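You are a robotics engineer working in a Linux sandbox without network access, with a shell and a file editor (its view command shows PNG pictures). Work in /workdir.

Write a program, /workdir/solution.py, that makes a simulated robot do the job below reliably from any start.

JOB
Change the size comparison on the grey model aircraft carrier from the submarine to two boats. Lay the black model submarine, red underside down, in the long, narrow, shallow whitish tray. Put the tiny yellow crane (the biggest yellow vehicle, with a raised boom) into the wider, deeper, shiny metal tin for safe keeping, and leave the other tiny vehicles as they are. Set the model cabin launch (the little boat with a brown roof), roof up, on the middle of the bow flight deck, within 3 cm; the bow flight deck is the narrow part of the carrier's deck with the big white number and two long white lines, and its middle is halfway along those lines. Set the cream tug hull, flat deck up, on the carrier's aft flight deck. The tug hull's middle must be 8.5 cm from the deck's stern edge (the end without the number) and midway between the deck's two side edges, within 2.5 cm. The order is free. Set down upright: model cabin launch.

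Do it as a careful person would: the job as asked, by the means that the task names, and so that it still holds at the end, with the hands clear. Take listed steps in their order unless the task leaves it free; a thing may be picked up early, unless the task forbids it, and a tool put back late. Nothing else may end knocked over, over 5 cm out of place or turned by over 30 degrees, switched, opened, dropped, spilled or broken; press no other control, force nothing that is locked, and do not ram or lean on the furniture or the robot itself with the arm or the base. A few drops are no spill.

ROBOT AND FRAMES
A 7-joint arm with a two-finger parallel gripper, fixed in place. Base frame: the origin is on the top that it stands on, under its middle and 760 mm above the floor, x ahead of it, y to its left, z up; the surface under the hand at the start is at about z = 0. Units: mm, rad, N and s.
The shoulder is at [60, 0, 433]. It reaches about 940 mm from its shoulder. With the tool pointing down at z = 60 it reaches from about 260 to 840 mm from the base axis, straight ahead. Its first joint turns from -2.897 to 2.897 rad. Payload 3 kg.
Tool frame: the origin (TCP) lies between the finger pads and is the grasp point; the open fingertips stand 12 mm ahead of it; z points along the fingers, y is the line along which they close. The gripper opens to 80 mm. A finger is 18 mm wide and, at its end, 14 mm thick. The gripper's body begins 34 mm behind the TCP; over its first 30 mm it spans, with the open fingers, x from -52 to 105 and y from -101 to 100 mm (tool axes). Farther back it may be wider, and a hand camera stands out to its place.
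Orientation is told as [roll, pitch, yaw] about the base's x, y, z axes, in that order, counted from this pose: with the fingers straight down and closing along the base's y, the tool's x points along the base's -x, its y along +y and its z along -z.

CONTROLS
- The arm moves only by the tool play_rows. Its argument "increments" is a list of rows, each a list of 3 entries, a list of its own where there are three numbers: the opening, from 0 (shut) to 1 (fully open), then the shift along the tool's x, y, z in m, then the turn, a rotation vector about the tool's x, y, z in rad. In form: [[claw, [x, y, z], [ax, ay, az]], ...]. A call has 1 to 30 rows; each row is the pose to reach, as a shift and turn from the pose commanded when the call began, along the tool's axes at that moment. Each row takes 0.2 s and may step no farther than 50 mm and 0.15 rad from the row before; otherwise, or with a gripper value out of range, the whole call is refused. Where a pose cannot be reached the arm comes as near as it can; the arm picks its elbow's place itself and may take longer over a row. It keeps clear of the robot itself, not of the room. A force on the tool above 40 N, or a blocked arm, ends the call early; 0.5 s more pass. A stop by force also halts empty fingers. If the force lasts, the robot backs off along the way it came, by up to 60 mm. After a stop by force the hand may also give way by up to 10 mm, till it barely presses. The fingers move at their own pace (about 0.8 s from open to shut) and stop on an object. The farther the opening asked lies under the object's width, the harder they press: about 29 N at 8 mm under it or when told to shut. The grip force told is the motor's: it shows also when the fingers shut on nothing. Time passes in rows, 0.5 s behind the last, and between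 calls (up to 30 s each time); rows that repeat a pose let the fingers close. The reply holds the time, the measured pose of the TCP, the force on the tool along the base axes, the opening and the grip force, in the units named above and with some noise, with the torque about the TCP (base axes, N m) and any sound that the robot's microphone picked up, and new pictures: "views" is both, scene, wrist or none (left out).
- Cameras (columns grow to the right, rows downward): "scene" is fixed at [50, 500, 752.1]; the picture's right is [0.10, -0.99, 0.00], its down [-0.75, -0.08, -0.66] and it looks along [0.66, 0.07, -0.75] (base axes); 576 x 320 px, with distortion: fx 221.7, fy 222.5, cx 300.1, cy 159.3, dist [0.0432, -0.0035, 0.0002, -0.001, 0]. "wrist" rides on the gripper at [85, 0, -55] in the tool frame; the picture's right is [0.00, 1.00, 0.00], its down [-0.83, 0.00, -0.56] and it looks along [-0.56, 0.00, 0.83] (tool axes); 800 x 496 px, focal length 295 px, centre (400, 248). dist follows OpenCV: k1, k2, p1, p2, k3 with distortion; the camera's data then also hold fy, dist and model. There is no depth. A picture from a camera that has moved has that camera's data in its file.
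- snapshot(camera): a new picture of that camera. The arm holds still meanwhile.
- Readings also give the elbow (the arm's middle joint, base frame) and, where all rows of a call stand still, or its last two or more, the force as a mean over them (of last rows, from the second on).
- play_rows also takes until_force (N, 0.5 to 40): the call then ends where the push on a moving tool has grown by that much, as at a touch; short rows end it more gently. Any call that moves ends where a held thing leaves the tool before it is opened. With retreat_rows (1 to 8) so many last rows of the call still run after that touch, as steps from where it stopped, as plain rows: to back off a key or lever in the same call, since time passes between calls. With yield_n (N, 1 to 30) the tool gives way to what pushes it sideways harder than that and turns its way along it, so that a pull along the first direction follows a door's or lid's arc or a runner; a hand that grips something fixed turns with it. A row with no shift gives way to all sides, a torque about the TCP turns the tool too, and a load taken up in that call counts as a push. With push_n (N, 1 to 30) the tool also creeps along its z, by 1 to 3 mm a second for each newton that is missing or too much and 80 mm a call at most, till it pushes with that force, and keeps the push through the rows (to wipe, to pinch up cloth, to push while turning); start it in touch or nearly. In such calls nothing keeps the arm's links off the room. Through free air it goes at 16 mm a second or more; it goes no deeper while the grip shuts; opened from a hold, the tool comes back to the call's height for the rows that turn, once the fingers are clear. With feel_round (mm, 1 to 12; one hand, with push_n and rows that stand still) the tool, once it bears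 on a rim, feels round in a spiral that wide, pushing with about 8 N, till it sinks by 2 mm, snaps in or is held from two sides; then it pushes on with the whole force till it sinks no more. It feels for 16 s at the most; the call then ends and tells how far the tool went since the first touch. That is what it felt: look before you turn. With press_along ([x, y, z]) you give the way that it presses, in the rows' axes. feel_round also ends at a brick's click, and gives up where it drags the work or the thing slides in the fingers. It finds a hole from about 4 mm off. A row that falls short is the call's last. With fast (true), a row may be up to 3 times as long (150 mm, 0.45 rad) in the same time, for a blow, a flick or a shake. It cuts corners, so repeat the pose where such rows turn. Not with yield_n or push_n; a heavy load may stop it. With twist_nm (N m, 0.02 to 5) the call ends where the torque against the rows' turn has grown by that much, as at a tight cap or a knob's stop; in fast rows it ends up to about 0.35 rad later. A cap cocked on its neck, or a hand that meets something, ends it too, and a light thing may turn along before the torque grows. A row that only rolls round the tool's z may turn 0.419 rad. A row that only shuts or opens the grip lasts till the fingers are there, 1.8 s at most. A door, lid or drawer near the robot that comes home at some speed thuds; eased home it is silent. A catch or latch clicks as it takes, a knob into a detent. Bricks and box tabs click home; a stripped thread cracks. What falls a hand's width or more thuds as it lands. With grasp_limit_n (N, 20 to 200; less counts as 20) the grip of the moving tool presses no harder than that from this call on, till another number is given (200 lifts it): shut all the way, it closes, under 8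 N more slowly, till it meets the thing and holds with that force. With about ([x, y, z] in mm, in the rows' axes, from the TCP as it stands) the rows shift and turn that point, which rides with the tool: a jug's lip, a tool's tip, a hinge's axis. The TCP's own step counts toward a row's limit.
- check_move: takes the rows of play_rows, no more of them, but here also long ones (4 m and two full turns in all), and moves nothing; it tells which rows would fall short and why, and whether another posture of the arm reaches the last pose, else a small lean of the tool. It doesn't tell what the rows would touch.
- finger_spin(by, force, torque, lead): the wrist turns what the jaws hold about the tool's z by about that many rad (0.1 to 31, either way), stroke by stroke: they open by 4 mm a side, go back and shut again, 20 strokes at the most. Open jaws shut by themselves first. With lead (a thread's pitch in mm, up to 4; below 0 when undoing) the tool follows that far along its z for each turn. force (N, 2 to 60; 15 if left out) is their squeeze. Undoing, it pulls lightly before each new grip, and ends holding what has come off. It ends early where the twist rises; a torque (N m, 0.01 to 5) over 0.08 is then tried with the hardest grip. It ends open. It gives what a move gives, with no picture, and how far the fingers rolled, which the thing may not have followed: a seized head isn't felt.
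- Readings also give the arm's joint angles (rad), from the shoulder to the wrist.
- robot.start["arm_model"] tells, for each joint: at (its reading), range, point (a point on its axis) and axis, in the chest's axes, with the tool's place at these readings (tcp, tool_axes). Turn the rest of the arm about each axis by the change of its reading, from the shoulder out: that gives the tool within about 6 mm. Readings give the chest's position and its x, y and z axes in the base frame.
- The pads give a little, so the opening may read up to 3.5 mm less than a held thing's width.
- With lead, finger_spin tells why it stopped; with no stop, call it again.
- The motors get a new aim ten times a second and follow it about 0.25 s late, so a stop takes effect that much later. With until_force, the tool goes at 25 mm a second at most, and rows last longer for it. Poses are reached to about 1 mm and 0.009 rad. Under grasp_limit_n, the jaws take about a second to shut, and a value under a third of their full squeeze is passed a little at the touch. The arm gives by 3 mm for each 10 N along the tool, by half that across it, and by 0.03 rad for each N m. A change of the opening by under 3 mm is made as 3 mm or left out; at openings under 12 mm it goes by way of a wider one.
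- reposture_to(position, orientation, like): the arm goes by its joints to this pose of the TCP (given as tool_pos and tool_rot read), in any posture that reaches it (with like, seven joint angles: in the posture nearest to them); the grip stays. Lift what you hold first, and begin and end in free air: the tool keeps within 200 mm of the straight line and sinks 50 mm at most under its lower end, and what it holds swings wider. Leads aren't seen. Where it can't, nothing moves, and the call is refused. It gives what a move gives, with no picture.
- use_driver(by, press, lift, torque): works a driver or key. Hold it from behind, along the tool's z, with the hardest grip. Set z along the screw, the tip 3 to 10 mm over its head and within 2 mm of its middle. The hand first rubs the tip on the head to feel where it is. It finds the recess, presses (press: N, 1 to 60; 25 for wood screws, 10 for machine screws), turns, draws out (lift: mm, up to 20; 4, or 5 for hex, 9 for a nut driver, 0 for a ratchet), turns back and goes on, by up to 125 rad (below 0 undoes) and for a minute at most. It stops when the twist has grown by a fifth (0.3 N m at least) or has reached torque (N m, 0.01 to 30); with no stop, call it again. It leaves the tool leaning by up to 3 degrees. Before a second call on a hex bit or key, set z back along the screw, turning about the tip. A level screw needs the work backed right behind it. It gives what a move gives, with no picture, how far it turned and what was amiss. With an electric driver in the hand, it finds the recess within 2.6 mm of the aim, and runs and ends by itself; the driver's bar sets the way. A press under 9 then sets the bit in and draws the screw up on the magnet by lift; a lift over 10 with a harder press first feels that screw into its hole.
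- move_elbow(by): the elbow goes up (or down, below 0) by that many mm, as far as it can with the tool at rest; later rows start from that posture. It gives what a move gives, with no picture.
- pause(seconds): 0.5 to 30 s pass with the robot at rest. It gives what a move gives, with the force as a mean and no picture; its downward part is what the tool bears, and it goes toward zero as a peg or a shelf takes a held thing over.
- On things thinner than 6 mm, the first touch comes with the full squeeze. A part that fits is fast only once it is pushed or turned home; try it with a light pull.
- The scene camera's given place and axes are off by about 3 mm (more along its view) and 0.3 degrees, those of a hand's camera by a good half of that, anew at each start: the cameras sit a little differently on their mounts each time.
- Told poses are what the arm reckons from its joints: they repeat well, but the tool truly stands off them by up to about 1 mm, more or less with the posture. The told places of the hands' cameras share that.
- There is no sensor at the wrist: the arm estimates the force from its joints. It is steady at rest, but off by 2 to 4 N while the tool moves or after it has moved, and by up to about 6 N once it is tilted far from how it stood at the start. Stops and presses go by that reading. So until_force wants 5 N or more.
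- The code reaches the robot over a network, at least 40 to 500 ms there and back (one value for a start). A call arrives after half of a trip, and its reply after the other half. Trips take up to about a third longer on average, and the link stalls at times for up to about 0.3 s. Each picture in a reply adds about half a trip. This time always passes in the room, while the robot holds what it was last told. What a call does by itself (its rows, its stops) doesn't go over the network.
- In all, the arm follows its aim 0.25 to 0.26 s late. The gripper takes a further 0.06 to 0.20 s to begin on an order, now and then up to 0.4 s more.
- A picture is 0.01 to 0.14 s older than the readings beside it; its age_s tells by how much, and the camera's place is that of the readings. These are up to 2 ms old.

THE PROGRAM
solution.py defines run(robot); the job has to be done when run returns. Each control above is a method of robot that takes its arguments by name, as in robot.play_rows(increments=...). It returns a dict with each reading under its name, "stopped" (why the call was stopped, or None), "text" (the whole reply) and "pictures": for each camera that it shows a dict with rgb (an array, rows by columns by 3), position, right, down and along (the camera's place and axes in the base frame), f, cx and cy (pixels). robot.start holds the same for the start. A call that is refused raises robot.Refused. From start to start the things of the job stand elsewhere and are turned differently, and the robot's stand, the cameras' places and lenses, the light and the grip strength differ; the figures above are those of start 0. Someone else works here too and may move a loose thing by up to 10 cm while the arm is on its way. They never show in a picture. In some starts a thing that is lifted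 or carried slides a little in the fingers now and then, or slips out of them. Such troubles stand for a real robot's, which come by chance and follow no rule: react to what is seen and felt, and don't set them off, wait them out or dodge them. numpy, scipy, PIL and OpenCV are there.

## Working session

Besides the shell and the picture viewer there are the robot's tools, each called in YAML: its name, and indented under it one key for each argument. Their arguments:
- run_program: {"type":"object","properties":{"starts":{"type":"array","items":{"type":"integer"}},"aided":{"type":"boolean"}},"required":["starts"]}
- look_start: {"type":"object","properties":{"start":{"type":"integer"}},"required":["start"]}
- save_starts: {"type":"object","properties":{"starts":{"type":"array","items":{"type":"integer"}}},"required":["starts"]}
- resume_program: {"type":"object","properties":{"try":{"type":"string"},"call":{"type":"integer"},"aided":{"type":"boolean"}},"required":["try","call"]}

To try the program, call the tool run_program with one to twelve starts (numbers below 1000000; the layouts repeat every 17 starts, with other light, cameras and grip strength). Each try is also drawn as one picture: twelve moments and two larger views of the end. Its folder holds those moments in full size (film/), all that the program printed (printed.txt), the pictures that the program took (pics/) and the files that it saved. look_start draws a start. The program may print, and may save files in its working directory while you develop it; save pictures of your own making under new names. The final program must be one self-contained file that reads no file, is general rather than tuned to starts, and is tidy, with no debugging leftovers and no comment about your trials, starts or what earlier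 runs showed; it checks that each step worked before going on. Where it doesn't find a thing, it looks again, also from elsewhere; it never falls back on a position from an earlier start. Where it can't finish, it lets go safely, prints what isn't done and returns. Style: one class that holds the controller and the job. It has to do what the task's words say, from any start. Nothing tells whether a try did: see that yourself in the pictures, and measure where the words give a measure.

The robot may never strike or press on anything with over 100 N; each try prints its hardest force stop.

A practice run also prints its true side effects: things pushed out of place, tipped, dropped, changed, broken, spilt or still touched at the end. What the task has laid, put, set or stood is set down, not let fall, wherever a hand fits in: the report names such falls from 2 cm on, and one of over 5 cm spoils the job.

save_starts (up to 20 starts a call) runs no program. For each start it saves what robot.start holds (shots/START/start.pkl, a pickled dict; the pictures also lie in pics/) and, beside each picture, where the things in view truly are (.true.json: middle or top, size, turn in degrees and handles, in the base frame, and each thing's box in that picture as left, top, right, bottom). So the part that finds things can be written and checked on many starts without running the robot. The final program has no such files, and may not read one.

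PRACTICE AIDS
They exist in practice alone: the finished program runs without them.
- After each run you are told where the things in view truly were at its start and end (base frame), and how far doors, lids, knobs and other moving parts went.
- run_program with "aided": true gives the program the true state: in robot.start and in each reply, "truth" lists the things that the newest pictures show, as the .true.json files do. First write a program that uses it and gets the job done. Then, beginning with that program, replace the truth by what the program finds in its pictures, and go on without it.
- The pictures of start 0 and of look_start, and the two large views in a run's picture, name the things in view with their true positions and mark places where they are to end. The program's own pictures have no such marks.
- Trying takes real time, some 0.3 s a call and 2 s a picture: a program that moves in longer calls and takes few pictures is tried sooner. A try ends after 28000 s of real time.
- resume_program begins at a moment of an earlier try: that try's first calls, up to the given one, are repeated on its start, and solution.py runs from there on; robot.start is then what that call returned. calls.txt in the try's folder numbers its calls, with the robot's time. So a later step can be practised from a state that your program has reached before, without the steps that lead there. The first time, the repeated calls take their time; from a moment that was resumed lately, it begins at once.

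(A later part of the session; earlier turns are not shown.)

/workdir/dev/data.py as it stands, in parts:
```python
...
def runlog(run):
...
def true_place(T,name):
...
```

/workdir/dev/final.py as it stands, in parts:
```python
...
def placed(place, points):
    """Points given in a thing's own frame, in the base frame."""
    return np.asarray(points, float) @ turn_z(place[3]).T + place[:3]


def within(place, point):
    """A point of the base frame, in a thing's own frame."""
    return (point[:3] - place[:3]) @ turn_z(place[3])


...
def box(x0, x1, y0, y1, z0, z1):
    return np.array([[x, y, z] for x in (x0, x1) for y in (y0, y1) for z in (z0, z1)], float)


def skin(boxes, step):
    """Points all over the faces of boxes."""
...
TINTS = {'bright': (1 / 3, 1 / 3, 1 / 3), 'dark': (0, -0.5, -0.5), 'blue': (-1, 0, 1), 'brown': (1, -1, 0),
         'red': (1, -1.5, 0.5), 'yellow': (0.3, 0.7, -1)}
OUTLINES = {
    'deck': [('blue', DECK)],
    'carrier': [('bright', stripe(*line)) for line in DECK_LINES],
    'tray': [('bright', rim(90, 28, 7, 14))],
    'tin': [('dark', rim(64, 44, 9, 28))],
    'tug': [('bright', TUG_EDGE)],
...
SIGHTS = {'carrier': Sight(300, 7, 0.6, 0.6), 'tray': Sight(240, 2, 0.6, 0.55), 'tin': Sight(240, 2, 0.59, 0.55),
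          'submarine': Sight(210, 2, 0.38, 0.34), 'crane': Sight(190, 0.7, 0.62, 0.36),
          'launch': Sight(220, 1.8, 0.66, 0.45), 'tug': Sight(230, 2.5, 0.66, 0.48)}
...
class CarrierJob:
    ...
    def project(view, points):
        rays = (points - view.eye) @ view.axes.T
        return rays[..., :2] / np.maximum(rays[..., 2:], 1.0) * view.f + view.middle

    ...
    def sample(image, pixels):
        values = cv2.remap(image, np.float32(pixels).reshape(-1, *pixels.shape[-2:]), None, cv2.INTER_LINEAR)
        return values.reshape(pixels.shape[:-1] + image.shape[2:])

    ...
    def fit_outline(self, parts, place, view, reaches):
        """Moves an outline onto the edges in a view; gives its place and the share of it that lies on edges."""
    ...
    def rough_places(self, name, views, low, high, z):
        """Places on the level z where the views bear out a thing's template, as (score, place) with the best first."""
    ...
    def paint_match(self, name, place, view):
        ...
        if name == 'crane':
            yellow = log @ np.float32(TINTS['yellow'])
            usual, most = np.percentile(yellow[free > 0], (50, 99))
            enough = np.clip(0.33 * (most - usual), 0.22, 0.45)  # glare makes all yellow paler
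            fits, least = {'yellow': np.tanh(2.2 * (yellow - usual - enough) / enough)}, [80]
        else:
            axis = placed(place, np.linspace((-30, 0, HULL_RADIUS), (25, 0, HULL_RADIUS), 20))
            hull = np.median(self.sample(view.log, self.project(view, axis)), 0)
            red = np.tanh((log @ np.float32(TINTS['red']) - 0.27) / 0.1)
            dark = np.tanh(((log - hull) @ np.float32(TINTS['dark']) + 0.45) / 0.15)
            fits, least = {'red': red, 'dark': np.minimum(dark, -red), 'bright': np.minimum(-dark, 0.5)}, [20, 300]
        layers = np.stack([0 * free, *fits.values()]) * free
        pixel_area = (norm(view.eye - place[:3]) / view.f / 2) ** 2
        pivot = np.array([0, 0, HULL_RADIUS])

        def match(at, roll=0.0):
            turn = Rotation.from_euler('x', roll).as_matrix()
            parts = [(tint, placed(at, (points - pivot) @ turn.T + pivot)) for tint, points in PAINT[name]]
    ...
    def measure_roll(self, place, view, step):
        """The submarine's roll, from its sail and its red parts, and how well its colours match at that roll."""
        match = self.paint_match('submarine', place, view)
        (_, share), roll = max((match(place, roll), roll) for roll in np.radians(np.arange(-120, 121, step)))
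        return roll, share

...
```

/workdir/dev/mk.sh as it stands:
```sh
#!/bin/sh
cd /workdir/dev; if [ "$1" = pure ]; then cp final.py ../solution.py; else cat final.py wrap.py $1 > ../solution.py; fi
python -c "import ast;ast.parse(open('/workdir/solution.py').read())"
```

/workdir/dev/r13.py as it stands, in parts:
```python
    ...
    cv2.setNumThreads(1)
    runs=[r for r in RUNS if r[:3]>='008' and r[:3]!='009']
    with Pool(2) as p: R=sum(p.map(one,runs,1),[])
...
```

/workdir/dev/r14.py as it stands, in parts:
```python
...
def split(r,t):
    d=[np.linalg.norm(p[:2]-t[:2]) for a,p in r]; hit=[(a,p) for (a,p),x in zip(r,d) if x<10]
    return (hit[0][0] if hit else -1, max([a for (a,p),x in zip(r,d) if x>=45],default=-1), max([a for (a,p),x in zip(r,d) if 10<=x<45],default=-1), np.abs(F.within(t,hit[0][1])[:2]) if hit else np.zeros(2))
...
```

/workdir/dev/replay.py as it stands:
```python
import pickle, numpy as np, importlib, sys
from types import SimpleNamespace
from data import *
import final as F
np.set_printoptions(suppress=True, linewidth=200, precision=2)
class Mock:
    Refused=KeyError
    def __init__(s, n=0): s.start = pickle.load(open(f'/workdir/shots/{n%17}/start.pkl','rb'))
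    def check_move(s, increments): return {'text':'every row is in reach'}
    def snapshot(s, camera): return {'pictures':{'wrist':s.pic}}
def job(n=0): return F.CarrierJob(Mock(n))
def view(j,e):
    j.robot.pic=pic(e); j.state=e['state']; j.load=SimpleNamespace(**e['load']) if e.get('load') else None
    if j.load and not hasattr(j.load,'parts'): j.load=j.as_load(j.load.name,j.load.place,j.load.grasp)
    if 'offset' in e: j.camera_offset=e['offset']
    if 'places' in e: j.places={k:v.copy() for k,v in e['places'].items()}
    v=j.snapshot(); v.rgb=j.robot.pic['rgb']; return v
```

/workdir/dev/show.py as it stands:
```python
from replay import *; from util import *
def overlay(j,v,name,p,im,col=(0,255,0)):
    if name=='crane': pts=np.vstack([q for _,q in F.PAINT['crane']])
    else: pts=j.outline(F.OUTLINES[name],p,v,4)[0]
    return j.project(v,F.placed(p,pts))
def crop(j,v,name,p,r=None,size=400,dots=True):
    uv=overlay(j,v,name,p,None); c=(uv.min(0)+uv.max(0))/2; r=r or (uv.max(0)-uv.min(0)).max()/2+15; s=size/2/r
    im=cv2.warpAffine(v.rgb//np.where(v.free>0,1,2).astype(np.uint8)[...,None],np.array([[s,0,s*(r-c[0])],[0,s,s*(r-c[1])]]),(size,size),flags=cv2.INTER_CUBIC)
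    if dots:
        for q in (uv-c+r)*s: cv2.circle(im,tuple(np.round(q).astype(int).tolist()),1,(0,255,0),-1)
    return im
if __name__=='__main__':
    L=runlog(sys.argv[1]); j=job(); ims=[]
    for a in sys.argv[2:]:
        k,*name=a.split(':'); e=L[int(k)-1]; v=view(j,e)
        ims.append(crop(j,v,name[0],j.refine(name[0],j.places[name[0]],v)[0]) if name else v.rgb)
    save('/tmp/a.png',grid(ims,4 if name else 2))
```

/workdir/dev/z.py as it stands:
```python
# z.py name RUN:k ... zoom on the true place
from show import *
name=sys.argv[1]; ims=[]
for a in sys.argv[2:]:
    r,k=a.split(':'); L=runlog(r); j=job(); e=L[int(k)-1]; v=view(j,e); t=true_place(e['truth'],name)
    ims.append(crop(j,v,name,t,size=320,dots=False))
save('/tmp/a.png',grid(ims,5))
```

```bash
cd /workdir/dev; grep -h 'search#[5-7] submarine' ../runs/016_*/say.txt ../runs/014_*/say.txt | awk '$5<0.5' | cut -c1-150; grep -l 'search#[5-7] submarine 1 0.[0-4]' ../runs/01[46]_*/say.txt; python z.py submarine 016_start64:5 016_start65:5 016_start60:5 016_start61:5 016_start62:5 016_start63:5 016_start66:5 016_start67:5 014_start56:5 014_start59:5
```

```text
  30.1 search#5 submarine 1 0.17 [619.34 262.62  82.     1.63] err [-2.4 -0.2  0. ] 0° tilt 0 rival ['0.00', '0.00'] cpu 3.2
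  36.5 search#6 submarine 1 0.19 [619.26 262.73  82.     1.62] err [-2.3 -0.1  0. ] 0° tilt 0 rival ['0.05', '0.00'] cpu 3.2
  28.6 search#5 submarine 1 0.14 [620.93 214.12  82.     1.62] err [-1.  -1.9  0. ] 0° tilt 0 rival ['0.00', '0.00'] cpu 3.1
  34.5 search#6 submarine 1 0.18 [620.43 214.28  82.     7.9 ] err [-0.8 -1.4  0. ] 0° tilt 0 rival ['0.01', '0.00'] cpu 2.8
  30.6 search#5 submarine 1 0.24 [902.9   83.98   0.     5.49] err [533.7  12.4 -82. ] -93° tilt 0 rival ['0.21', '0.02'] cpu 3.2
  29.6 search#5 submarine 1 0.24 [460.93 558.4    0.     4.3 ] err [351.2 139.9 -82. ] 153° tilt 0 rival ['0.22', '0.09'] cpu 3.2
  28.9 search#5 submarine 1 0.13 [618.84 166.9   82.     1.62] err [1.9 0.1 0. ] 0° tilt 0 rival ['0.10', '0.09'] cpu 3.1
  34.8 search#6 submarine 1 0.30 [618.9  166.87  82.     1.62] err [ 1.9 -0.   0. ] 0° tilt 0 rival ['0.07', '0.01'] cpu 3.1
../runs/014_start52/say.txt
../runs/016_start60/say.txt
../runs/016_start63/say.txt
../runs/016_start64/say.txt
../runs/016_start65/say.txt
```

View /tmp/a.png

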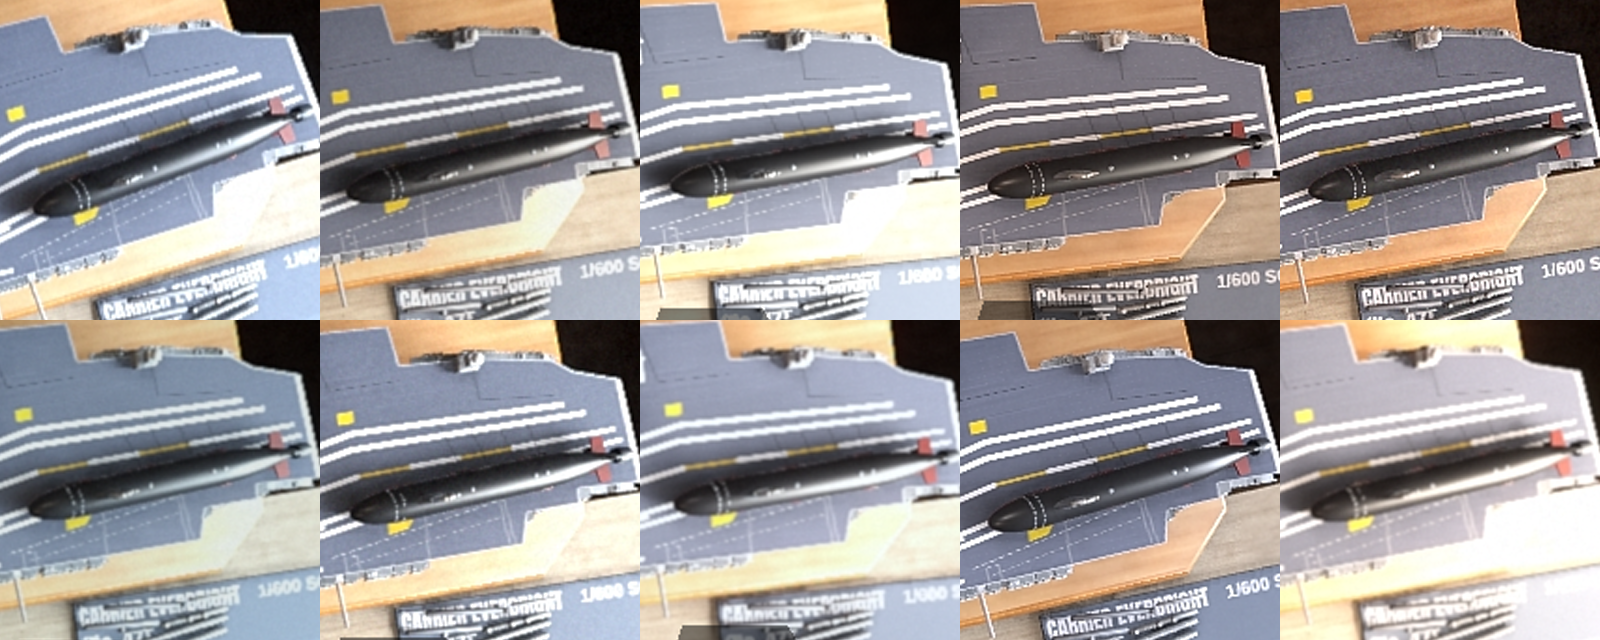

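```bash
cd /workdir/dev; cat > /tmp/n.py <<'E'
import sys; sys.path.insert(0,'/workdir/dev')
from show import *
for a in '016_start64:5 016_start65:5 016_start60:5 016_start61:5 016_start62:5 016_start63:5 014_start52:5 013_start48:10'.split():
    r,k=a.split(':'); L=runlog(r); j=job(); e=L[int(k)-1]; v=view(j,e); t=true_place(e['truth'],'submarine'); t[2]=82
    p,sc=j.fit_outline(F.OUTLINES['submarine'],t,v,(6,4,3,2,2))
    planes=F.placed(p,F.box(-60,-60,-8,8,9,9)); c=j.sample(v.log,j.project(v,planes)); ring=j.sample(v.log,j.project(v,F.placed(p,F.skin([(-75,75,-26,26,0,0)],4))))
    R=np.float32(F.TINTS['red'])
    rough=[(round(float(s),2),F.within(t,q)[:2].round().tolist()) for s,q in j.rough_places('submarine',[v],t[:2]-300,t[:2]+300,82)[:4]]
    print(a,'outline %.2f'%sc,F.within(t,p),'paint',np.round(j.measure_roll(p,v,20),2),'red',(c@R)[[0,2]],'ring',np.percentile(ring@R,[50,95]),rough)
E
python /tmp/n.py
```

```text
016_start64:5 outline 0.78 [-2.85 -0.54  0.  ] paint [0.   0.19] red [0.27 0.27] ring [-0.    0.06] [(0.8, [-3.0, -8.0]), (0.62, [28.0, -7.0]), (0.58, [-26.0, -7.0]), (0.58, [51.0, -8.0])]
016_start65:5 outline 0.77 [-0.91 -1.25  0.  ] paint [0.  0.2] red [0.28 0.23] ring [0.03 0.07] [(0.77, [-0.0, -8.0]), (0.62, [-28.0, -5.0]), (0.61, [16.0, -9.0]), (0.61, [32.0, -10.0])]
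016_start60:5 outline 0.75 [-2.34 -0.22  0.  ] paint [0.   0.16] red [0.28 0.24] ring [0.02 0.07] [(0.78, [-4.0, -8.0]), (0.62, [14.0, -7.0]), (0.59, [-30.0, -6.0]), (0.58, [42.0, -10.0])]
016_start61:5 outline 0.75 [-1.61  0.15  0.  ] paint [0.   0.78] red [0.59 0.52] ring [0.07 0.15] [(0.85, [-0.0, -6.0]), (0.58, [-120.0, 12.0]), (0.55, [-24.0, -7.0]), (0.49, [-107.0, 16.0])]
016_start62:5 outline 0.73 [-1.38 -1.55  0.  ] paint [0.   0.71] red [0.45 0.41] ring [0.06 0.12] [(0.81, [-2.0, -8.0]), (0.61, [16.0, -9.0]), (0.6, [-24.0, -9.0]), (0.57, [28.0, -9.0])]
016_start63:5 outline 0.74 [-0.84 -1.89  0.  ] paint [0.   0.13] red [0.27 0.24] ring [-0.03  0.03] [(0.81, [-0.0, -8.0]), (0.63, [16.0, -9.0]), (0.62, [32.0, -10.0]), (0.61, [-28.0, -7.0])]
014_start52:5 outline 0.76 [1.94 0.07 0.  ] paint [0.   0.12] red [0.26 0.14] ring [0.05 0.08] [(0.74, [4.0, -6.0]), (0.61, [22.0, -7.0]), (0.59, [52.0, -9.0]), (0.58, [-26.0, -5.0])]
013_start48:10 outline 0.19 [-1.35  0.42  0.  ] paint [-0.35 -0.03] red [0.01 0.02] ring [0.02 0.34] [(0.78, [0.0, -16.0]), (0.48, [-55.0, -71.0]), (0.46, [-73.0, -67.0]), (0.44, [-49.0, 47.0])]
```

```bash
cd /workdir/dev; python - <<'E'
s=open('final.py').read()
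def rep(a,b):
    global s
    assert s.count(a)==1,(s.count(a),a)
    s=s.replace(a,b)
rep("""            red = np.tanh((log @ np.float32(TINTS['red']) - 0.27) / 0.1)
""","""            red = log @ np.float32(TINTS['red'])
            red = np.tanh((red - np.median(red[free > 0]) - 0.15) / 0.07)
""")
open('final.py','w').write(s)
E
sed -i "s/r\[:3\]!='009'\]/r[:3] not in('009','015')]/" r13.py; time OMP_NUM_THREADS=1 python r13.py submarine
```

```text
submarine upright 93 median 0.75 err [0.91 0.61] low ['11_48:9 0.45 t9', '12_13:18 0.62 t14', '16_62:12 0.66 t1', '11_48:21 0.66 t15', '14_51:9 0.67 t3']
submarine tilted 26 median 0.62 err [1.76 5.73] low ['13_48:10 0.10 t56', '13_43:12 0.33 t112', '13_35:97 0.40 t111', '13_35:93 0.40 t111', '12_41:11 0.50 t50']
   neg ['13_43:12 0.34', '14_56:17 0.29', '14_56:10 0.27', '10_6:9 0.27', '12_45:10 0.27']
carrier upright 44 median 0.76 err [1.29 0.72] low ['14_52:5 0.39 t0', '14_51:5 0.68 t0', '11_50:5 0.69 t0', '10_30:5 0.69 t0', '16_60:5 0.69 t0']
carrier tilted 1 median 0.37 err [2.37 7.63] low ['13_48:11 0.37 t56']
   neg ['14_54:5 0.35', '16_67:25 0.27', '13_34:12 0.26', '13_48:5 0.25', '16_64:5 0.24']
beaten [('13_43:12', '0.33 0.34'), ('13_48:10', '0.10 0.16')] flipped []
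roll [(9, 33), (12, 12), (12, 14), (14, 14), (15, 12), (16, 9), (16, 18), (19, 21), (19, 27), (21, 24), (22, 27), (26, 39), (27, 29), (27, 39), (41, 57), (46, 57), (46, 57), (46, 63), (50, 63), (50, 63), (50, 63), (50, 66), (50, 66), (56, 54), (59, 75), (64, 75), (66, 78), (83, 96), (111, 119), (111, 119), (112, 119)]
real	5m4.446s
user	9m35.832s
sys	0m3.816s
```

```bash
cd /workdir/dev; sed -i "s/'submarine': Sight(210, 2, 0.38, 0.34)/'submarine': Sight(210, 2, 0.4, 0.36)/" final.py; cd ../runs; grep -H 'left the tool' */say.txt | grep -v '^013' | cut -c1-170; echo; grep -h 'does not show where' 0{08,10,11,12,14,16}_*/printed.txt | sort | uniq -c; ls -d 0{08,10,11,12,14,16}_* | wc -l; grep -H 'TRUTH moved \(weigh\|offcut\|model cabin\|tug\)' 0{07,08,10,11,12,14,16}_*/say.txt | cut -c1-150 | head; for r in 013_start34 013_start35 013_start39 013_start43 013_start48; do echo $r; grep -A12 'DROP launch' $r/say.txt | grep 'DROP launch\|TRUTH now launch' | head -2 | cut -c1-120; done
```

```text
011_start50/say.txt:  62.7    STOP stopped in row 5: the held thing left the tool; the commanded pose is  [305.2, 261.2, 43.1] [-0.5, -1.0, 1.9] 6.2 None
012_start13/say.txt:  60.8    STOP stopped in row 12: the held thing left the tool; the commanded pose is [341.1, -100.6, 72.9] [0.0, -1.4, 1.1] 0.0 None
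014_start55/say.txt:  74.9    STOP stopped in row 1: the held thing left the tool; the commanded pose is  [304.5, 203.7, 43.2] [0.2, 0.1, -0.2] 0.0 None

      4 crane: it does not show where it was
     12 submarine: it does not show where it was
      2 tug: it does not show where it was
39
011_start41/say.txt:  69.0    TRUTH moved weighing tray/top [290.0, 170.0, 1.0] -88.0 -> [296.0, 170.0, 1.0] -89.0 None
011_start41/say.txt:  69.0    TRUTH moved weighing tray [290.0, 170.0, 7.0] -88.0 -> [296.0, 170.0, 7.0] -89.0 0
011_start43/say.txt: 349.7    TRUTH moved tug hull [386.0, 698.0, 14.0] -90.0 -> [388.0, 698.0, 10.0] -93.0 0
011_start45/say.txt: 166.8    TRUTH moved tug hull [427.0, 704.0, 10.0] -85.0 -> [362.0, 697.0, 10.0] -70.0 0
011_start46/say.txt: 696.9    TRUTH moved tug hull [262.0, 395.0, 10.0] -116.0 -> [258.0, 397.0, 10.0] -115.0 0
013_start34
 131.0    TRUTH DROP launch 9 25 [368.6 518.2  90.5  -0.    0.3   2.4]
013_start35
 428.9    TRUTH DROP launch 9 23 [396.3 327.8  74.8   0.   -0.2   3.1]
013_start39
 279.4    TRUTH DROP launch 5 22 [ 461.2 -145.6   83.2    0.     0.3    1.2]
 323.8    TRUTH now launch [461.0, -141.0, 19.0] -114.0 0
013_start43
 545.6    TRUTH DROP launch 2 7 [422.8 515.5  75.    0.    0.   -0.1]
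 565.8    TRUTH now launch [425.0, 515.0, 16.0] -95.0 0
013_start48
 447.5    TRUTH DROP launch 11 25 [528.9 539.4 108.1  -0.    0.3   2.6]
```

```bash
cd /workdir/dev; ./mk.sh; cp final.py final_v2.py
```

```text
(no output)
```

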